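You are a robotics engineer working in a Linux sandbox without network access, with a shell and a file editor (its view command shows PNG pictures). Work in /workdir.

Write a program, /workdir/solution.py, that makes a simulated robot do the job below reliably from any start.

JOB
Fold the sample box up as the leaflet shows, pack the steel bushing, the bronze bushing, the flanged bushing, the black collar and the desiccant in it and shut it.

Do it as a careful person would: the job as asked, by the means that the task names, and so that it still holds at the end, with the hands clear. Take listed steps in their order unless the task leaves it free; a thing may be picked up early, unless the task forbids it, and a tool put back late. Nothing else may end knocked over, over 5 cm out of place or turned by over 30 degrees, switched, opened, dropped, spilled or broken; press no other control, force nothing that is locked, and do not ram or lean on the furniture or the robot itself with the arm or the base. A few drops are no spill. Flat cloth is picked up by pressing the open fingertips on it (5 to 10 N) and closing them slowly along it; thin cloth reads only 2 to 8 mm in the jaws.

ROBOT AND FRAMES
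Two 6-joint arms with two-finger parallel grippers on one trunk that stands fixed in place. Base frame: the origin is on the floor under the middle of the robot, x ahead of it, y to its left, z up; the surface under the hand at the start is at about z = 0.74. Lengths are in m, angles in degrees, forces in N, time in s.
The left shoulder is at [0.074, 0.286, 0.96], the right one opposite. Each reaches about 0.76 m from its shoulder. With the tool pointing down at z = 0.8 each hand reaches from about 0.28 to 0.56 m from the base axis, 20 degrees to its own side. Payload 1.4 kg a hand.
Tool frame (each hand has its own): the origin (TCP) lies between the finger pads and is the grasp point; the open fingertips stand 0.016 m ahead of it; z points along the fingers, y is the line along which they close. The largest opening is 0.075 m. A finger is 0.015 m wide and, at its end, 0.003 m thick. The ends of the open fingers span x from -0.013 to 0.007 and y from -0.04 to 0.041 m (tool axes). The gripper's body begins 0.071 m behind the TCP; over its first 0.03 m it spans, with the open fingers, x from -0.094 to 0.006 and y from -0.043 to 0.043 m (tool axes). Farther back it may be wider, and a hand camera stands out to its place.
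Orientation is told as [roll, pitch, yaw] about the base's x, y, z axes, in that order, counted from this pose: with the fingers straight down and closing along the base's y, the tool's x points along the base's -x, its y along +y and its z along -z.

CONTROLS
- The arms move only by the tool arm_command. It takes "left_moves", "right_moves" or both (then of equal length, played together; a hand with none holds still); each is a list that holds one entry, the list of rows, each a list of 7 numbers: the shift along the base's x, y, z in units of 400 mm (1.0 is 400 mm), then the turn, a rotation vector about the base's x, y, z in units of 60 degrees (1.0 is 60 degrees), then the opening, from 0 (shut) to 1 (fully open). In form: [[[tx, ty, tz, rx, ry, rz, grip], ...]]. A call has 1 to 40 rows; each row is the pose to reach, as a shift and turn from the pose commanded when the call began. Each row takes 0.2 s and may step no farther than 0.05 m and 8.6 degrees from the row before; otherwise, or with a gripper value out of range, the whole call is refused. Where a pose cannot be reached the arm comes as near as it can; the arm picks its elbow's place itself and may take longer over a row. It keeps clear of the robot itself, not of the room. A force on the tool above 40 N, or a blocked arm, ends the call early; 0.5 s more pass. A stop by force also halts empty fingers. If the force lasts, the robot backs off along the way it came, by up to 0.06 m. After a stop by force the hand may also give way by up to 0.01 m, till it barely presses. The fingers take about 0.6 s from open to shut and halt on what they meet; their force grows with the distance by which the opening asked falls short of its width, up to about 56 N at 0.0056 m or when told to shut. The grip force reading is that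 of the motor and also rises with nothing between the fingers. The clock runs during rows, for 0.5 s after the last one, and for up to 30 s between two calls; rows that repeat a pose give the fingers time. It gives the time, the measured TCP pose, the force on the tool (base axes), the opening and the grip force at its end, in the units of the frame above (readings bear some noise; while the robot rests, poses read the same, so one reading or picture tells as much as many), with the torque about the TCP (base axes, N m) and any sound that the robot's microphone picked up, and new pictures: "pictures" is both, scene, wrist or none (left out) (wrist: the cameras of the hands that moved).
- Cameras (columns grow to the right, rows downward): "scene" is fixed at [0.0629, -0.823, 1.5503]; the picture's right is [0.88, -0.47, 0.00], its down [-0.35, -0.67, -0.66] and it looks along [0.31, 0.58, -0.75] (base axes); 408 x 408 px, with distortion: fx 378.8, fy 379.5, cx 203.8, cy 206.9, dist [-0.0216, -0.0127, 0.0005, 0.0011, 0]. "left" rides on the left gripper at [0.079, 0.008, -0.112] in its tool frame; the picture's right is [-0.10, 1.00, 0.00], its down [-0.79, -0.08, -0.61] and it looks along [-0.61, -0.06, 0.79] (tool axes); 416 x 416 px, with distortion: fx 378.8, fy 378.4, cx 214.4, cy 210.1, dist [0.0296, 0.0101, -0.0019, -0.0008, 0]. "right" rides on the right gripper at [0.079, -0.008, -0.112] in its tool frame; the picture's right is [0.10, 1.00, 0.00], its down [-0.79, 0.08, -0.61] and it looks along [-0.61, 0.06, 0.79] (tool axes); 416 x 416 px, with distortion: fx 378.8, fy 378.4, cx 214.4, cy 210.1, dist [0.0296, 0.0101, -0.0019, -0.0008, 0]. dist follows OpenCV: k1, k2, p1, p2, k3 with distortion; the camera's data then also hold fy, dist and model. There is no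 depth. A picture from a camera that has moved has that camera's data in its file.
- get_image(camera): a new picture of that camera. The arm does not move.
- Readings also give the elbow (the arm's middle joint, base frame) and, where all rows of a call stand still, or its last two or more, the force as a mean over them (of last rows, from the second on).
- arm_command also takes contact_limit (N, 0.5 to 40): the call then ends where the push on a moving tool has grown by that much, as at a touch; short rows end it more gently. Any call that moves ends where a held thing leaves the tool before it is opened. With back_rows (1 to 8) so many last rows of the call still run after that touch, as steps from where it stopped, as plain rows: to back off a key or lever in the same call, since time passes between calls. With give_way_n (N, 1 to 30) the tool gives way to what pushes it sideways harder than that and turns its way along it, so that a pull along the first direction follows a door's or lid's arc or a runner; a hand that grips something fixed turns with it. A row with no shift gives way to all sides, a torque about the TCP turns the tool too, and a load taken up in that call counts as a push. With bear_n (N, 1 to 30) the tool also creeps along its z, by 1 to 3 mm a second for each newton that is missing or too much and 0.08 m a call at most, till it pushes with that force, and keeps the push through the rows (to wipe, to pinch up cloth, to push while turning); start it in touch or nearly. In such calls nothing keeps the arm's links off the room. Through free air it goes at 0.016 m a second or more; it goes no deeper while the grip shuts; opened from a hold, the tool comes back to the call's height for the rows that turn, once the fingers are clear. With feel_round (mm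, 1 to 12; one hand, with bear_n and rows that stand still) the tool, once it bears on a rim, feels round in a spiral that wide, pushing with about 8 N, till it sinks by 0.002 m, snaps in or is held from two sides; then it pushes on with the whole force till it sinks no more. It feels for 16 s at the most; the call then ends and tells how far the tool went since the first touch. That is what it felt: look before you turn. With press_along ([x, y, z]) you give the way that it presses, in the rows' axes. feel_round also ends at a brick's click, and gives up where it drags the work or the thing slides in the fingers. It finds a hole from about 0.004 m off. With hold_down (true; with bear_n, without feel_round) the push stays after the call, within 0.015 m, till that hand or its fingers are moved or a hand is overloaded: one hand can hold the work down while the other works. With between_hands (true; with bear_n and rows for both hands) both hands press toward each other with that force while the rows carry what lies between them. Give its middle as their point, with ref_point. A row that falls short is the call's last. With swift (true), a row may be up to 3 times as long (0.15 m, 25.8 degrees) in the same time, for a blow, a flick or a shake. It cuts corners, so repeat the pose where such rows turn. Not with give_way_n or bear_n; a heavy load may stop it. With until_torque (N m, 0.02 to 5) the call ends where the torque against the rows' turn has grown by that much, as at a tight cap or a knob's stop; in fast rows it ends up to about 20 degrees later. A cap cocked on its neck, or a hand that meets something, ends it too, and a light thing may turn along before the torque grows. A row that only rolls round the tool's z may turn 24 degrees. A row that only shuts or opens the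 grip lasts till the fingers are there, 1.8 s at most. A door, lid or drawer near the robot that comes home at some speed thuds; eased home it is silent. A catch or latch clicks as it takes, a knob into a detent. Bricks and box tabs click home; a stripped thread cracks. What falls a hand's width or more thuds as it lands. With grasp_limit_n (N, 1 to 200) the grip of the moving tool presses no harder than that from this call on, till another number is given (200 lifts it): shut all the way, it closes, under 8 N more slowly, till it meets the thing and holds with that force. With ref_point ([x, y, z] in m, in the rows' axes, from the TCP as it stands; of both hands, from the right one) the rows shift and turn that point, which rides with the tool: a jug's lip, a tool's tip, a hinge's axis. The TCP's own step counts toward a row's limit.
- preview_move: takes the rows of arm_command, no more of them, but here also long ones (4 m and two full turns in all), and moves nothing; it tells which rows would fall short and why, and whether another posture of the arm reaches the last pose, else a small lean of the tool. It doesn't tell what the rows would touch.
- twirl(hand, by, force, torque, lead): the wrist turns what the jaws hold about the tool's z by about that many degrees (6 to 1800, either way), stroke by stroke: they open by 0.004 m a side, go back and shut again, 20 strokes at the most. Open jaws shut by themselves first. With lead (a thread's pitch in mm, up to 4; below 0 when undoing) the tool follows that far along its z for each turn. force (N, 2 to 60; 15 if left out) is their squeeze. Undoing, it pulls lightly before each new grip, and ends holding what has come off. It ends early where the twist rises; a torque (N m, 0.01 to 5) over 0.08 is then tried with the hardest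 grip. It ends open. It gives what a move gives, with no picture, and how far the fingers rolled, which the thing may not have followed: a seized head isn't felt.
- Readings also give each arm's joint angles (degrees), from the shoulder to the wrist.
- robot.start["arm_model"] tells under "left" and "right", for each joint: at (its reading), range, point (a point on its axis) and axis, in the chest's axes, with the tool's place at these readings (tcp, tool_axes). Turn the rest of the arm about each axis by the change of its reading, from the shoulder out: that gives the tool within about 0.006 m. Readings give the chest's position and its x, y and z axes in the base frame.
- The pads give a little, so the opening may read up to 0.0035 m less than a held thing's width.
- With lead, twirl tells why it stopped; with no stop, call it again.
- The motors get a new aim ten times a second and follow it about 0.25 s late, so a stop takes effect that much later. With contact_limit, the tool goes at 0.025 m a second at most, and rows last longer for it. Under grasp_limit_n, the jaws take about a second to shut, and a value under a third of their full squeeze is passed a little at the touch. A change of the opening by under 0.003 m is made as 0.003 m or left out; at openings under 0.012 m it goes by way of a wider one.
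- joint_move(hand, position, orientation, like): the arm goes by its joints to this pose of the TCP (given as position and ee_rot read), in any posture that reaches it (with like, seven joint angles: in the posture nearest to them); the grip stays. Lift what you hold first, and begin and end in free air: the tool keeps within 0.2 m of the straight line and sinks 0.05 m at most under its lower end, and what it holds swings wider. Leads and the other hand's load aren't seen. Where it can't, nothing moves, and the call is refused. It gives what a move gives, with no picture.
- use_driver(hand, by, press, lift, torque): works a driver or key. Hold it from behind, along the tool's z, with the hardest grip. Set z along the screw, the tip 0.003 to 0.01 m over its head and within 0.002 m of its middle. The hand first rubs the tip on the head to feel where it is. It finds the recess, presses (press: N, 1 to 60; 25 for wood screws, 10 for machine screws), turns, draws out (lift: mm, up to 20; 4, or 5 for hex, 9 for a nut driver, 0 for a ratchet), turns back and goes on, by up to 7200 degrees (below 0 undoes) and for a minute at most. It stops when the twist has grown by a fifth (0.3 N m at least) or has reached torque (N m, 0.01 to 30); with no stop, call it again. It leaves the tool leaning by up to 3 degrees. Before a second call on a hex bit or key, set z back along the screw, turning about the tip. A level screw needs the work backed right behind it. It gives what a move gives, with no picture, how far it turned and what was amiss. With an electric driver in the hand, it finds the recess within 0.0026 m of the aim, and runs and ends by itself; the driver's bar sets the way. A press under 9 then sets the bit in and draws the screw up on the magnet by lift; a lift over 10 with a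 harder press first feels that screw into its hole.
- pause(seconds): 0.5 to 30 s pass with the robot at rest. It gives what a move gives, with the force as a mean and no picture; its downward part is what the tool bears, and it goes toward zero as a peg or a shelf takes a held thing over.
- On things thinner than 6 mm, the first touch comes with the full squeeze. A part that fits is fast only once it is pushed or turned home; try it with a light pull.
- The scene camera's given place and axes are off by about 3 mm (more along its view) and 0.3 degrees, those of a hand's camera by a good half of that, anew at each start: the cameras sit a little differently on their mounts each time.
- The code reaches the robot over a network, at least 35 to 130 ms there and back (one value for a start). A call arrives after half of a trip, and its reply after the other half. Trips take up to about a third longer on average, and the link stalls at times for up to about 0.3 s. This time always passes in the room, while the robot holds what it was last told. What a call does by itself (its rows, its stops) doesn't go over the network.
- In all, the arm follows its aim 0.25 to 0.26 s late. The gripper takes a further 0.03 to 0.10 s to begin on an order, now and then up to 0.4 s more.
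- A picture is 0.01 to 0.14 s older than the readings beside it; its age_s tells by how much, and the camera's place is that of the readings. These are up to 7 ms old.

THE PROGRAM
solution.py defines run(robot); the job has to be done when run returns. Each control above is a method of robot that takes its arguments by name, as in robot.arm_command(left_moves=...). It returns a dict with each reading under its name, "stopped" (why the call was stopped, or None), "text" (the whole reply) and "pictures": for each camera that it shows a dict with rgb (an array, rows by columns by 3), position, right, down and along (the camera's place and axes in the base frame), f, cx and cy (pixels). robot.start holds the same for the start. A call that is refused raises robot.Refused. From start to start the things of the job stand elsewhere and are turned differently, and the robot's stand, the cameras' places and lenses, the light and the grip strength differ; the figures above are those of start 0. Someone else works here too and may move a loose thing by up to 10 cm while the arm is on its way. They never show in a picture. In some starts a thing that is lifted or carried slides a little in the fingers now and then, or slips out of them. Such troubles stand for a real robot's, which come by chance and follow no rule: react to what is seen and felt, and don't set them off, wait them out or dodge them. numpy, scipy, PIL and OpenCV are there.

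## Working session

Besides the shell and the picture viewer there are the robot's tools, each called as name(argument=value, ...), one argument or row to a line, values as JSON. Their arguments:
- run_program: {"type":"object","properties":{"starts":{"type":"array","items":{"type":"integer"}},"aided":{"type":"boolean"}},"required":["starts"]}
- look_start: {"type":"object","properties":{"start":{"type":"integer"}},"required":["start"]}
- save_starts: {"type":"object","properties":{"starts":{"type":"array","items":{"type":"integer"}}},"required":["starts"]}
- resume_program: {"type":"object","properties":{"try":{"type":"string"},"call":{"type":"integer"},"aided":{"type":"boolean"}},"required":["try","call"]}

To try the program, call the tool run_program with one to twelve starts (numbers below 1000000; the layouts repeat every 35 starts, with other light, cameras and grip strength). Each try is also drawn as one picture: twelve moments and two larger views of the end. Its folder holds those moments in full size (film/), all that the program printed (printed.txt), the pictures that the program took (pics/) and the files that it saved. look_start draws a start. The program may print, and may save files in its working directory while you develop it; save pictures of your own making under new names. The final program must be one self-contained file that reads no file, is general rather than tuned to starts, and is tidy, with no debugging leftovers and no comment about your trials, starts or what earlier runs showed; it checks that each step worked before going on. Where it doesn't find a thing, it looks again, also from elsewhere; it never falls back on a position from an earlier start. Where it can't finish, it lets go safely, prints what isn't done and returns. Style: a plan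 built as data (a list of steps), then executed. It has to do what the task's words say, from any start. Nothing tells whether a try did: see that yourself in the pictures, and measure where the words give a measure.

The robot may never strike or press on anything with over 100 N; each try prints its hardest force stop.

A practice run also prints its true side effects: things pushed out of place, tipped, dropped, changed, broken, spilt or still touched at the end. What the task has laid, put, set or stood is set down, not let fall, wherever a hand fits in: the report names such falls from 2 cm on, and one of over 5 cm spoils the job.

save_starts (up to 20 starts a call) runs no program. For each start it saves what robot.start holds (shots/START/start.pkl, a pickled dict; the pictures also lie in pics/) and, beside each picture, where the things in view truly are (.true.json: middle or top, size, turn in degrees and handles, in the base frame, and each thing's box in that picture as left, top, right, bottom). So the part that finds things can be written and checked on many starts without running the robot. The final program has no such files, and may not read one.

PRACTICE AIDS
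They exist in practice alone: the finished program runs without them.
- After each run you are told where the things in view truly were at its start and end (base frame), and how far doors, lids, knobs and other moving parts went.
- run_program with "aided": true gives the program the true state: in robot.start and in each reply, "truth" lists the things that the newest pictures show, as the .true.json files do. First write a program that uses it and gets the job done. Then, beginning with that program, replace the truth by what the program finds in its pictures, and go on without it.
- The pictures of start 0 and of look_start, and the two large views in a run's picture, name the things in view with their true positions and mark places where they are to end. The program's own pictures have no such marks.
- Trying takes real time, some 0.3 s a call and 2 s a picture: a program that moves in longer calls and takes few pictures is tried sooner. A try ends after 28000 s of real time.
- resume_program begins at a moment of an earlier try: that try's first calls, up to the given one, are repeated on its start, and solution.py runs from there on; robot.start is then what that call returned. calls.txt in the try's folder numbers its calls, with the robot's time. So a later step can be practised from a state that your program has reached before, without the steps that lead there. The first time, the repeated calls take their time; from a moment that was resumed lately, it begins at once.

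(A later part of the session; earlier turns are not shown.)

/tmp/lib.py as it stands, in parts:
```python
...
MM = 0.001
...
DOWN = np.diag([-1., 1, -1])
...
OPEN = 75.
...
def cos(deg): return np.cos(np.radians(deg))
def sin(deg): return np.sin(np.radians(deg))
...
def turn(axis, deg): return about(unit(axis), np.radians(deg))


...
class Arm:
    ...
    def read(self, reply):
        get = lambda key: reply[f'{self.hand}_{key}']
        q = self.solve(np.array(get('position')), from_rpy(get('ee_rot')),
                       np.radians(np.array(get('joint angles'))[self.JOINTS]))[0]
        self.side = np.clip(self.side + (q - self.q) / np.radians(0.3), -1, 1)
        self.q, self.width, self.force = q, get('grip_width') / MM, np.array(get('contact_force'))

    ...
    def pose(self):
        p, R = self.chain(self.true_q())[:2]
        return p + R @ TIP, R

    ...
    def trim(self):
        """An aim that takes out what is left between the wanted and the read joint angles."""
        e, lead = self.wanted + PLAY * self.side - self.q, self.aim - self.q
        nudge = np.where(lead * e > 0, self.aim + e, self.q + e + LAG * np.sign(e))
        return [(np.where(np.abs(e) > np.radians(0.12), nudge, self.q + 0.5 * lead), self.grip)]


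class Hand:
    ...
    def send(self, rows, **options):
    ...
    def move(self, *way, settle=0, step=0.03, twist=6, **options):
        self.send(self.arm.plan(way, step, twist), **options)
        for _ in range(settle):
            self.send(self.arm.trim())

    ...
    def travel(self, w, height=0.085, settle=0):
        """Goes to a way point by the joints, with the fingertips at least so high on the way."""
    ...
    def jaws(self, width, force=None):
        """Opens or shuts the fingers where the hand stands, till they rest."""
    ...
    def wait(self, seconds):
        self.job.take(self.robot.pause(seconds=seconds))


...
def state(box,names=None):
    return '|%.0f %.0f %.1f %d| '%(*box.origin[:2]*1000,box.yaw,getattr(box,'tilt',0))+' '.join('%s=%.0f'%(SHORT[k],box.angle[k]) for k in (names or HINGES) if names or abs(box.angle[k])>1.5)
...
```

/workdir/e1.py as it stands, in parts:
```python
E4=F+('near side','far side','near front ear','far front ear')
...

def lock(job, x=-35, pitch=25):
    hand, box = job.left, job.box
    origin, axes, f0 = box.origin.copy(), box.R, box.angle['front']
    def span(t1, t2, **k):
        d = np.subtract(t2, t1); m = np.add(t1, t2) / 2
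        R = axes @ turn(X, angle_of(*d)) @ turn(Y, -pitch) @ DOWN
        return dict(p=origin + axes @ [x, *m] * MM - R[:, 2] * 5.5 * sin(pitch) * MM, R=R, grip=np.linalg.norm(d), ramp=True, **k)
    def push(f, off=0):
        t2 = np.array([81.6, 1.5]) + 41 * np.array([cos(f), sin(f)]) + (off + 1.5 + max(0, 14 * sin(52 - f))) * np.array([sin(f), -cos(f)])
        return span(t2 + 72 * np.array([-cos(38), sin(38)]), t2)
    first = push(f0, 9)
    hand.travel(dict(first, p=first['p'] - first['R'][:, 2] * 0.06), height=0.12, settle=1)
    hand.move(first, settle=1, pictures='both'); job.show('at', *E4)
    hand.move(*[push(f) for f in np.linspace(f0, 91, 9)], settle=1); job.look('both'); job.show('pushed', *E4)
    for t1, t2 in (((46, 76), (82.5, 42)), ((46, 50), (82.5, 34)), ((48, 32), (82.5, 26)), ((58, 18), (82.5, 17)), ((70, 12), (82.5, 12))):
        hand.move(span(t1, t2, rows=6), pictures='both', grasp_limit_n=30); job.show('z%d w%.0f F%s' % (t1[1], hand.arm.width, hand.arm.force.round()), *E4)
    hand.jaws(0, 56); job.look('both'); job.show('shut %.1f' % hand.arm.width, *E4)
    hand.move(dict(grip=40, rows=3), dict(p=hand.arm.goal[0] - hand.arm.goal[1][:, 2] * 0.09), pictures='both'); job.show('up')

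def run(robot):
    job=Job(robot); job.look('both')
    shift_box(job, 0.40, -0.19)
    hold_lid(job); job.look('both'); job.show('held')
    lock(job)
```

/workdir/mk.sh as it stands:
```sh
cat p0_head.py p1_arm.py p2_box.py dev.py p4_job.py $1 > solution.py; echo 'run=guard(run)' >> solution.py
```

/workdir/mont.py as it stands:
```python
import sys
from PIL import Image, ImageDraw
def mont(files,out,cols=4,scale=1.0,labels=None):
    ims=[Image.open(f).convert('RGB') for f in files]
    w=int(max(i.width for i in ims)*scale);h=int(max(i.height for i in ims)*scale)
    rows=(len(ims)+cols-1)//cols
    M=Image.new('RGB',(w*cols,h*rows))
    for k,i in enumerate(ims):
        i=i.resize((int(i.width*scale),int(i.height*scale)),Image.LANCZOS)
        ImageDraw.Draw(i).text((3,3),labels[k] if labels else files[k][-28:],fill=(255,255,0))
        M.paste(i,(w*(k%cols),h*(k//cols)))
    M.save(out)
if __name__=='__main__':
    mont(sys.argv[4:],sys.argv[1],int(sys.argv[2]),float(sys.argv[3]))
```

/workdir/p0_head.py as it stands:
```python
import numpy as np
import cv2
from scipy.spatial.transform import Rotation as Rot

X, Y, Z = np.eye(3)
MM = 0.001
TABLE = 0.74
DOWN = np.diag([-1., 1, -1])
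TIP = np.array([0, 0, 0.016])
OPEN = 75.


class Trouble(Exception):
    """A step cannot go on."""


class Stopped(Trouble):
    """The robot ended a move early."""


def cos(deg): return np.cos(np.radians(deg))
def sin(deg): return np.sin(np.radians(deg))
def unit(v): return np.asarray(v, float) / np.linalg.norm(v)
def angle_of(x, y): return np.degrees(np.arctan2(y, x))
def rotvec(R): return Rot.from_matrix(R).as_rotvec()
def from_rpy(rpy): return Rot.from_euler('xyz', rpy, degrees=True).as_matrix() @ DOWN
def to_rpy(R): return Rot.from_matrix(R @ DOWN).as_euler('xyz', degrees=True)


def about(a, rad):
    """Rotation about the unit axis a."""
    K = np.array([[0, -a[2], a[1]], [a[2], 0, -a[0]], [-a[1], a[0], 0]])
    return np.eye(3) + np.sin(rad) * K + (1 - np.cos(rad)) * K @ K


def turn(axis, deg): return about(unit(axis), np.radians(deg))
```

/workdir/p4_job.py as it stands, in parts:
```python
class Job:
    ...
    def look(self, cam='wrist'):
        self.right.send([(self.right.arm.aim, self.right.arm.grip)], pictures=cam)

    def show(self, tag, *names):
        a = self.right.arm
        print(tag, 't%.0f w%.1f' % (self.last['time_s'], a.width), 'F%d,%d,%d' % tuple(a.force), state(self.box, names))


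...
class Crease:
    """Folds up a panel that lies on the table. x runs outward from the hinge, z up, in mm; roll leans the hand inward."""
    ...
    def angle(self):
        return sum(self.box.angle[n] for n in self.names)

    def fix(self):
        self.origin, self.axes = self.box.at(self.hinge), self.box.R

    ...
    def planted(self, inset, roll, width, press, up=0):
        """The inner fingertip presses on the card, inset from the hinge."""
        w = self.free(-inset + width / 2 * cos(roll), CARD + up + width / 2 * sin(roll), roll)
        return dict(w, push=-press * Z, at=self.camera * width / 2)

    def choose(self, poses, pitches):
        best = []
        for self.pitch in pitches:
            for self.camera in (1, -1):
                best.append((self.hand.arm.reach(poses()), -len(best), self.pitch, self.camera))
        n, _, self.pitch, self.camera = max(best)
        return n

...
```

```bash
cd /workdir
python3 - <<'E'
s=open('/workdir/e1.py').read()
i=s.index("def lock("); j=s.index("def run(")
s=s[:i]+'''def lock(job, x=-30, pitch=22):
    hand, box = job.left, job.box
    origin, axes, f0 = box.origin.copy(), box.R, box.angle['front']
    def span(t2, roll, w, force=(0, 0), **k):
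        m = np.array(t2) - w / 2 * np.array([cos(roll), sin(roll)])
        R = axes @ turn(X, roll) @ turn(Y, -pitch) @ DOWN
        return dict(p=origin + axes @ [x, *m] * MM - R[:, 2] * 5.5 * sin(pitch) * MM, R=R, grip=w, ramp=True, push=axes @ [0, *force], **k)
    def push(f, off=0):
        n = np.array([sin(f), -cos(f)])
        return span(np.array([81.6, 1.5]) + 42 * np.array([cos(f), sin(f)]) + (off + 1.5) * n, -55, 72, -n * 1.7 * (f - f0) / (90 - f0))
    def rep(tag):
        a=hand.arm; p,R=a.pose(); f=lambda v:(axes.T@(v-origin)/MM).round().astype(int)[1:]
        print(tag,f(a.goal[0]),f(p),'w%.0f'%a.width,a.force.round().astype(int),state(box,E4))
    first = push(f0, 8)
    hand.travel(dict(first, p=first['p'] - first['R'][:, 2] * 0.06), height=0.12, settle=1)
    hand.move(first, settle=1, pictures='both'); rep('at')
    hand.move(*[push(f) for f in np.linspace(f0, 88, 9)], pictures='both'); rep('pushed')
    hand.send(hand.arm.trim()); hand.send(hand.arm.trim(), pictures='both'); rep('trim')
    for t2, roll, w, force in (((84.5, 43), -55, 46, (-1.7, 0)), ((84.5, 43), -25, 40, (-1.2, -1.2)), ((84, 42), 0, 37, (-0.5, -2.5)), ((83.5, 28), 0, 35, (0, -4)), ((83, 18), 0, 25, (0, -4)), ((83, 12), 0, 12, (0, -3))):
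        hand.move(span(t2, roll, w, force, rows=6), pictures='both', grasp_limit_n=30); rep('z%d r%d' % (t2[1], roll))
    hand.jaws(0, 56); hand.send([(hand.arm.aim, 0)], pictures='both'); rep('shut')
    hand.jaws(66); hand.move(dict(p=hand.arm.goal[0] - hand.arm.goal[1][:, 2] * 0.09, push=[0, 0, 0]), pictures='both'); job.show('up')

'''+s[j:]
open('/workdir/e1.py','w').write(s)
E
sh mk.sh e1.py
```

```text
(no output)
```

resume_program(
  try="039_start18",
  call=290,
  aided=true,
)

```text
start 18: the program ran to its end; ended at 683 s after 34 calls; force stops 0; side effects: ship box lid is still touched; picture: runs/046_start18/film.png
truly, at the start (base frame, m): sample box middle [0.44, -0.05, 0.741], turned 172.0 degrees; steel bushing middle [0.452, 0.182, 0.75], turned -140.0 degrees; sample box inside top [0.439, -0.052, 0.743], turned 172.0 degrees; bronze bushing middle [0.378, 0.263, 0.75], turned -98.0 degrees; flanged bushing middle [0.555, 0.176, 0.75], turned 108.0 degrees; black collar middle [0.534, 0.37, 0.748], turned 83.0 degrees; desiccant middle [0.618, 0.286, 0.75], turned -32.0 degrees; sample box right side middle [0.321, -0.034, 0.741], turned to 0.0 degrees (shut 90.0, open 0.0); sample box right front ear middle [0.336, 0.073, 0.741], turned to -0.0 degrees (shut 90.0, open 0.0); sample box right back ear middle [0.306, -0.137, 0.741], turned to 0.0 degrees (shut 90.0, open 0.0); sample box inner wall middle [0.461, 0.107, 0.741], turned to 0.0 degrees (shut 90.0, open 0.0); sample box front wall middle [0.454, 0.054, 0.741], turned to -0.0 degrees (shut 90.0, open 0.0); sample box wall top middle [0.458, 0.081, 0.741], turned to -0.0 degrees (shut 90.0, open 0.0); sample box back wall middle [0.425, -0.154, 0.741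], turned to -0.0 degrees (shut 90.0, open 0.0); sample box right lid wing middle [0.302, -0.241, 0.741], turned to 0.0 degrees (shut 90.0, open 0.0); sample box lid middle [0.411, -0.253, 0.741], turned to 0.0 degrees (shut 90.0, open 0.0)
truly, at the end (base frame, m): sample box middle [0.399, -0.191, 0.742], turned 179.0 degrees; sample box inside top [0.399, -0.193, 0.743], turned 179.0 degrees; bronze bushing middle [0.378, 0.263, 0.75], turned -98.0 degrees; desiccant middle [0.618, 0.286, 0.75], turned -32.0 degrees; sample box lid middle [0.396, -0.396, 0.741], turned to 0.9 degrees (shut 90.0, open 0.0); sample box right front ear middle [0.327, -0.106, 0.77], turned to 79.5 degrees (shut 90.0, open 0.0); sample box inner wall middle [0.4, -0.09, 0.802], turned to 74.1 degrees (shut 90.0, open 0.0); sample box lid flap middle [0.394, -0.492, 0.741], turned to 0.1 degrees (shut 90.0, open 0.0); sample box wall top middle [0.4, -0.078, 0.781], turned to 1.4 degrees (shut 90.0, open 0.0); sample box back wall middle [0.397, -0.296, 0.742], turned to -1.1 degrees (shut 90.0, open 0.0); sample box left lid wing middle [0.506, -0.401, 0.742], turned to 0.8 degrees (shut 90.0, open 0.0); sample box right lid wing middle [0.286, -0.398, 0.742], turned to 0.7 degrees (shut 90.0, open 0.0); sample box front wall middle [0.4, -0.095, 0.76], turned to 52.3 degrees (shut 90.0, open 0.0); sample box right side middle [0.298, -0.189, 0.765], turned to 79.5 degrees (shut 90.0, open 0.0); sample box left back ear middle [0.472, -0.275, 0.769], turned to 78.4 degrees (shut 90.0, open 0.0); sample box right back ear middle [0.322, -0.272, 0.77], turned to 80.5 degrees (shut 90.0, open 0.0)
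truly, parts that move: sample box right side turns from 90 (shut) to 0 (open) degrees: 0 at the start, 0 to 81.1 on the way, 79.5 at the end; sample box right front ear turns from 90 (shut) to 0 (open) degrees: -0 at the start, -0 to 100.7 on the way, 79.5 at the end; sample box right back ear turns from 90 (shut) to 0 (open) degrees: 0 at the start, 0 to 80.6 on the way, 80.5 at the end; sample box inner wall turns from 90 (shut) to 0 (open) degrees: 0 at the start, 0 to 100 on the way, 74.1 at the end; sample box front wall turns from 90 (shut) to 0 (open) degrees: -0 at the start, -0 to 92.5 on the way, 52.3 at the end; sample box wall top turns from 90 (shut) to 0 (open) degrees: -0 at the start, -0 to 6.3 on the way, 1.4 at the end; sample box back wall turns from 90 (shut) to 0 (open) degrees: -0 at the start, -1.3 to 1.8 on the way, -1.1 at the end; sample box right lid wing turns from 90 (shut) to 0 (open) degrees: 0 at the start, 0 to 0.7 on the way, 0.7 at the end
shift t651 w30.4 F0,1,-1 |398 -190 -0.6 0| fr=45 in=74 ns=76 nfe=78 nbe=81 fs=85 ffe=82 fbe=78
held t658 w0.0 F0,1,17 |398 -190 -0.6 0| fr=45 in=74 ns=76 nfe=78 nbe=81 fs=85 ffe=82 fbe=78
at [99 55] [97 57] w72 [ 0  1 -3] |398 -190 -0.7 0| fr=45 top=1 in=74 ns=76 fs=85 nfe=78 ffe=82
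pushed [65 74] [69 68] w72 [-4  7  3] |398 -190 -0.7 0| fr=78 top=1 in=74 ns=75 fs=85 nfe=86 ffe=82
trim [65 74] [68 70] w72 [ 0  2 -3] |398 -190 -0.7 0| fr=80 top=1 in=74 ns=75 fs=85 nfe=86 ffe=82
z43 r-55 [73 63] [75 58] w46 [1 2 3] |398 -190 -0.7 2| fr=75 top=1 in=74 ns=75 fs=85 nfe=85 ffe=82
z43 r-25 [67 53] [64 56] w40 [-4  6  2] |398 -190 -0.7 0| fr=92 top=2 in=76 ns=76 fs=85 nfe=98 ffe=82
z42 r0 [66 44] [62 62] w37 [-4  8  8] |398 -190 -0.7 0| fr=92 top=5 in=81 ns=77 fs=85 nfe=100 ffe=82
z28 r0 [66 30] [64 57] w37 [-2  3 17] |398 -190 -0.7 0| fr=92 top=6 in=86 ns=79 fs=85 nfe=101 ffe=82
z18 r0 [70 20] [68 56] w26 [-1 -2 15] |398 -190 -0.7 0| fr=92 top=5 in=90 ns=80 fs=85 nfe=100 ffe=82
z12 r0 [77 14] [73 56] w15 [-3  0 17] |398 -190 -0.7 0| fr=92 top=5 in=94 ns=81 fs=85 nfe=99 ffe=82
shut [77 14] [72 58] w0 [-4  3 14] |399 -191 -1.0 0| fr=91 top=6 in=100 ns=81 fs=85 nfe=91 ffe=82
up t683 w0.0 F0,0,16 |399 -191 -0.6 0| fr=52 in=74 ns=80 nfe=80 nbe=80 fs=85 ffe=82 fbe=78
```

```bash
cd /workdir; P=runs/046_start18/pics; L=($(ls $P/*left.png)); echo ${L[@]##*/}; python3 mont.py v/m.png 3 1 ${L[2]} ${L[3]} ${L[4]} ${L[5]} ${L[6]} ${L[8]}
```

```text
366_left.png 368_left.png 370_left.png 371_left.png 372_left.png 373_left.png 374_left.png 375_left.png 376_left.png 378_left.png 380_left.png
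```

View /workdir/v/m.png

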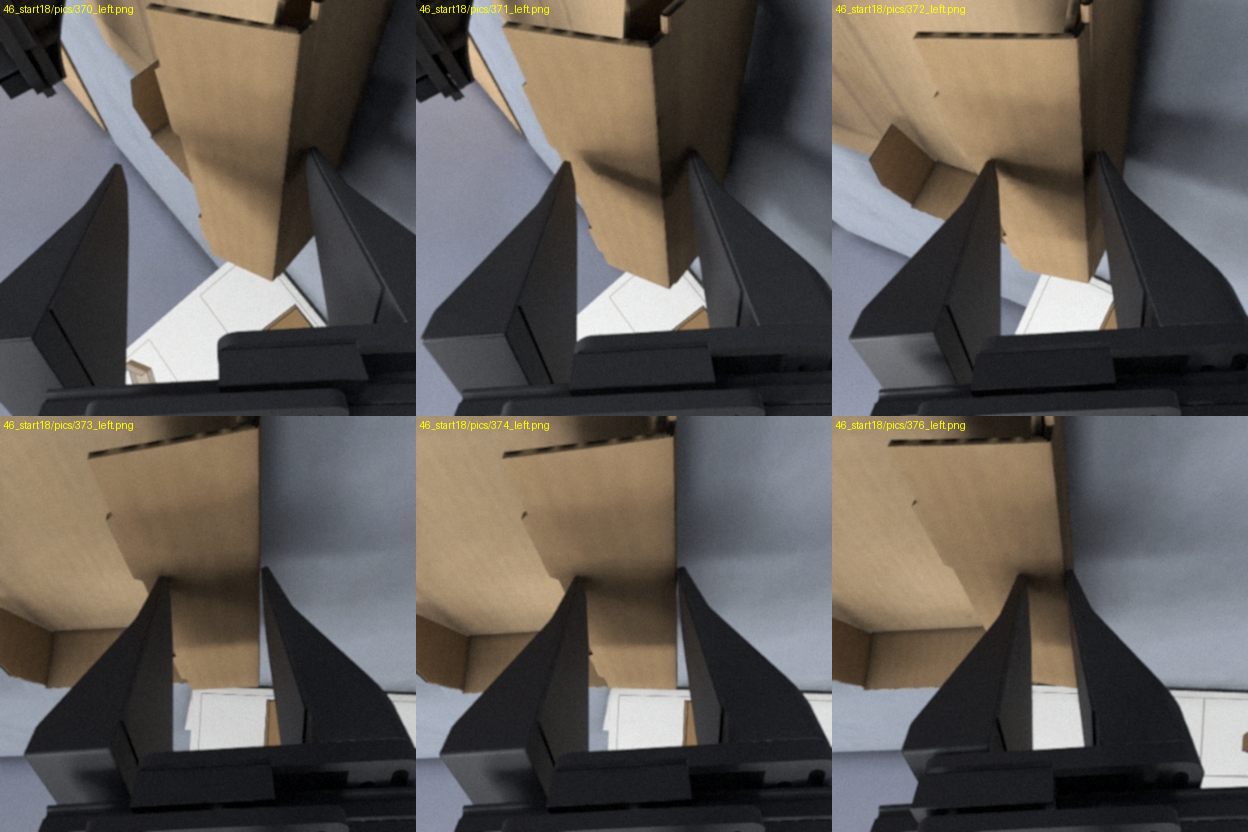

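```bash
cd /workdir
cp e1.py e_lock.py
cat > e1.py <<'E'
def flatten(c, goal, roll=28, press=20, squeeze=8, hold=10, inset=44):
    job, hand, L, start = c.job, c.hand, c.length, c.angle
    c.fix()
    inset = min(inset, 68 - L * cos(start))
    width = lambda a: (inset * sin(a) + 1.5 * cos(a) + 1.5) / sin(a - roll)
    n = c.choose(lambda: [c.planted(inset, 0, OPEN, 0, 70), c.planted(inset, 0, OPEN, 0), c.planted(inset, roll, 45, 0), c.planted(inset, roll, 15, 0)], (0, 8, -8))
    hand.travel(dict(c.planted(inset, 0, OPEN, 0, 60), grip=OPEN), settle=1)
    hand.move(c.planted(inset, 0, OPEN, 0, 10), settle=1)
    hand.move(dict(c.planted(inset, 0, OPEN, 0, 2), rows=3), dict(push=-press * Z, at=c.camera * OPEN / 2, rows=3))
    log = 'n%d d%.0f' % (n, inset)
    hand.move(dict(c.planted(inset, 0, inset + 8, press), grip=inset + 8, ramp=True, rows=6), grasp_limit_n=squeeze)
    hand.move(dict(c.planted(inset, roll, inset + 6, press), grip=inset + 6, ramp=True, rows=8)); log += ' %.0f' % c.angle
    for a in (125, 145, goal):
        hand.move(dict(c.planted(inset, roll, width(a), press), grip=width(a), ramp=True, rows=5), dict(rows=2), pictures='both'); log += ' %.0f/%.0f' % (c.angle, hand.arm.width)
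    hand.wait(hold); job.look('both'); log += ' held %.0f' % c.angle
    hand.move(dict(c.planted(inset, roll, 50, press), grip=50, ramp=True, rows=6), dict(c.planted(inset, 0, OPEN, press), grip=OPEN, ramp=True, rows=6), dict(push=[0, 0, 0], rows=2), c.planted(inset, 0, OPEN, 0, 70))
    job.look('both'); job.show(log, *c.names)

def run(robot):
    job=Job(robot); job.look('both'); job.show('start')
    c=Crease(job,['near side'],(-96.5,0),(-1,0),47.3); flatten(c,155); flatten(c,168)
    c=Crease(job,['far side'],(96.5,0),(1,0),47.3); flatten(c,165)
    job.right.wait(30); job.look('both'); job.show('end')
E
sh mk.sh e1.py
```

```text
(no output)
```

resume_program(
  try="033_start18",
  call=113,
  aided=true,
)

```text
start 18: the program ran to its end; ended at 357 s after 49 calls; force stops 0; side effects: none; picture: runs/047_start18/film.png
truly, at the start (base frame, m): sample box middle [0.44, -0.05, 0.741], turned 172.0 degrees; steel bushing middle [0.452, 0.182, 0.75], turned -140.0 degrees; sample box inside top [0.439, -0.052, 0.743], turned 172.0 degrees; bronze bushing middle [0.378, 0.263, 0.75], turned -98.0 degrees; flanged bushing middle [0.555, 0.176, 0.75], turned 108.0 degrees; black collar middle [0.534, 0.37, 0.748], turned 83.0 degrees; desiccant middle [0.618, 0.286, 0.75], turned -32.0 degrees; sample box right side middle [0.321, -0.034, 0.741], turned to 0.0 degrees (shut 90.0, open 0.0); sample box right front ear middle [0.336, 0.073, 0.741], turned to -0.0 degrees (shut 90.0, open 0.0); sample box right back ear middle [0.306, -0.137, 0.741], turned to 0.0 degrees (shut 90.0, open 0.0); sample box inner wall middle [0.461, 0.107, 0.741], turned to 0.0 degrees (shut 90.0, open 0.0); sample box front wall middle [0.454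, 0.054, 0.741], turned to -0.0 degrees (shut 90.0, open 0.0); sample box wall top middle [0.458, 0.081, 0.741], turned to -0.0 degrees (shut 90.0, open 0.0); sample box back wall middle [0.425, -0.154, 0.741], turned to -0.0 degrees (shut 90.0, open 0.0); sample box right lid wing middle [0.302, -0.241, 0.741], turned to 0.0 degrees (shut 90.0, open 0.0); sample box lid middle [0.411, -0.253, 0.741], turned to 0.0 degrees (shut 90.0, open 0.0)
truly, at the end (base frame, m): sample box middle [0.398, -0.198, 0.741], turned 178.0 degrees; steel bushing middle [0.452, 0.182, 0.75], turned -140.0 degrees; sample box inside top [0.397, -0.2, 0.743], turned 178.0 degrees; bronze bushing middle [0.378, 0.263, 0.75], turned -98.0 degrees; black collar middle [0.534, 0.37, 0.748], turned 83.0 degrees; desiccant middle [0.618, 0.286, 0.75], turned -32.0 degrees; sample box left side middle [0.496, -0.202, 0.765], turned to 84.8 degrees (shut 90.0, open 0.0); sample box left back ear middle [0.492, -0.307, 0.765], turned to 0.1 degrees (shut 90.0, open 0.0); sample box left front ear middle [0.5, -0.095, 0.765], turned to 0.1 degrees (shut 90.0, open 0.0); sample box front wall middle [0.402, -0.093, 0.742], turned to 0.3 degrees (shut 90.0, open 0.0); sample box back wall middle [0.393, -0.304, 0.742], turned to 0.0 degrees (shut 90.0, open 0.0); sample box wall top middle [0.403, -0.066, 0.742], turned to -0.0 degrees (shut 90.0, open 0.0); sample box right side middle [0.297, -0.195, 0.765], turned to 81.0 degrees (shut 90.0, open 0.0); sample box inner wall middle [0.404, -0.04, 0.742], turned to -0.0 degrees (shut 90.0, open 0.0); sample box left lid wing middle [0.499, -0.411, 0.742], turned to 0.5 degrees (shut 90.0, open 0.0); sample box right back ear middle [0.293, -0.299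, 0.765], turned to -0.8 degrees (shut 90.0, open 0.0)
truly, parts that move: sample box right side turns from 90 (shut) to 0 (open) degrees: 0 at the start, 0 to 136.7 on the way, 81 at the end; sample box right front ear turns from 90 (shut) to 0 (open) degrees: -0 at the start, -0.9 to -0 on the way, -0.7 at the end; sample box right back ear turns from 90 (shut) to 0 (open) degrees: 0 at the start, -4.5 to 0 on the way, -0.8 at the end; sample box inner wall turns from 90 (shut) to 0 (open) degrees: 0 at the start, 0 to 0 on the way, -0 at the end; sample box front wall turns from 90 (shut) to 0 (open) degrees: -0 at the start, -0 to 0.3 on the way, 0.3 at the end; sample box wall top turns from 90 (shut) to 0 (open) degrees: -0 at the start, -0 to -0 on the way, -0 at the end; sample box back wall turns from 90 (shut) to 0 (open) degrees: -0 at the start, -0 to 0.1 on the way, 0 at the end; sample box right lid wing turns from 90 (shut) to 0 (open) degrees: 0 at the start, 0 to 1 on the way, 0.9 at the end
start t219 w50.3 F-1,0,-1 |401 -198 -2.1 0| ns=78 fs=85
n4 d44 101 113/39 130/29 136/23 held 136 t256 w74.9 F0,0,-2 |400 -199 -2.1 0| ns=81
n4 d44 100 113/39 129/29 137/16 held 137 t288 w74.9 F0,0,-3 |399 -199 -2.1 0| ns=81
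n4 d44 107 124/37 137/29 140/17 held 140 t325 w74.9 F-1,1,-2 |398 -198 -2.2 0| fs=85
end t357 w74.9 F0,0,-1 |398 -198 -2.2 0| ns=81 fs=85
```

```bash
cd /workdir && ls && wc -l p*.py e*.py dev.py
```

```text
an1.py
an2.py
an3.py
an4.py
an5.py
camutil.py
dev.py
e1.py
e2.py
e_lock.py
exp1.py
exp2.py
exp3.py
exp4.py
kin.py
lib0.py
mk.sh
mont.py
motion.py
old
p0_head.py
p1_arm.py
p2_box.py
p4_job.py
pics
pre.py
runs
shots
solution.py
start0
t1.py
t2.py
t3.py
t4.py
t5.py
t6.py
t7.py
truthutil.py
v
vis0.py
   37 p0_head.py
  198 p1_arm.py
   58 p2_box.py
  244 p4_job.py
   84 pre.py
   23 e1.py
   34 e2.py
   35 e_lock.py
   19 exp1.py
   10 exp2.py
   18 exp3.py
   10 exp4.py
   24 dev.py
  794 total
```

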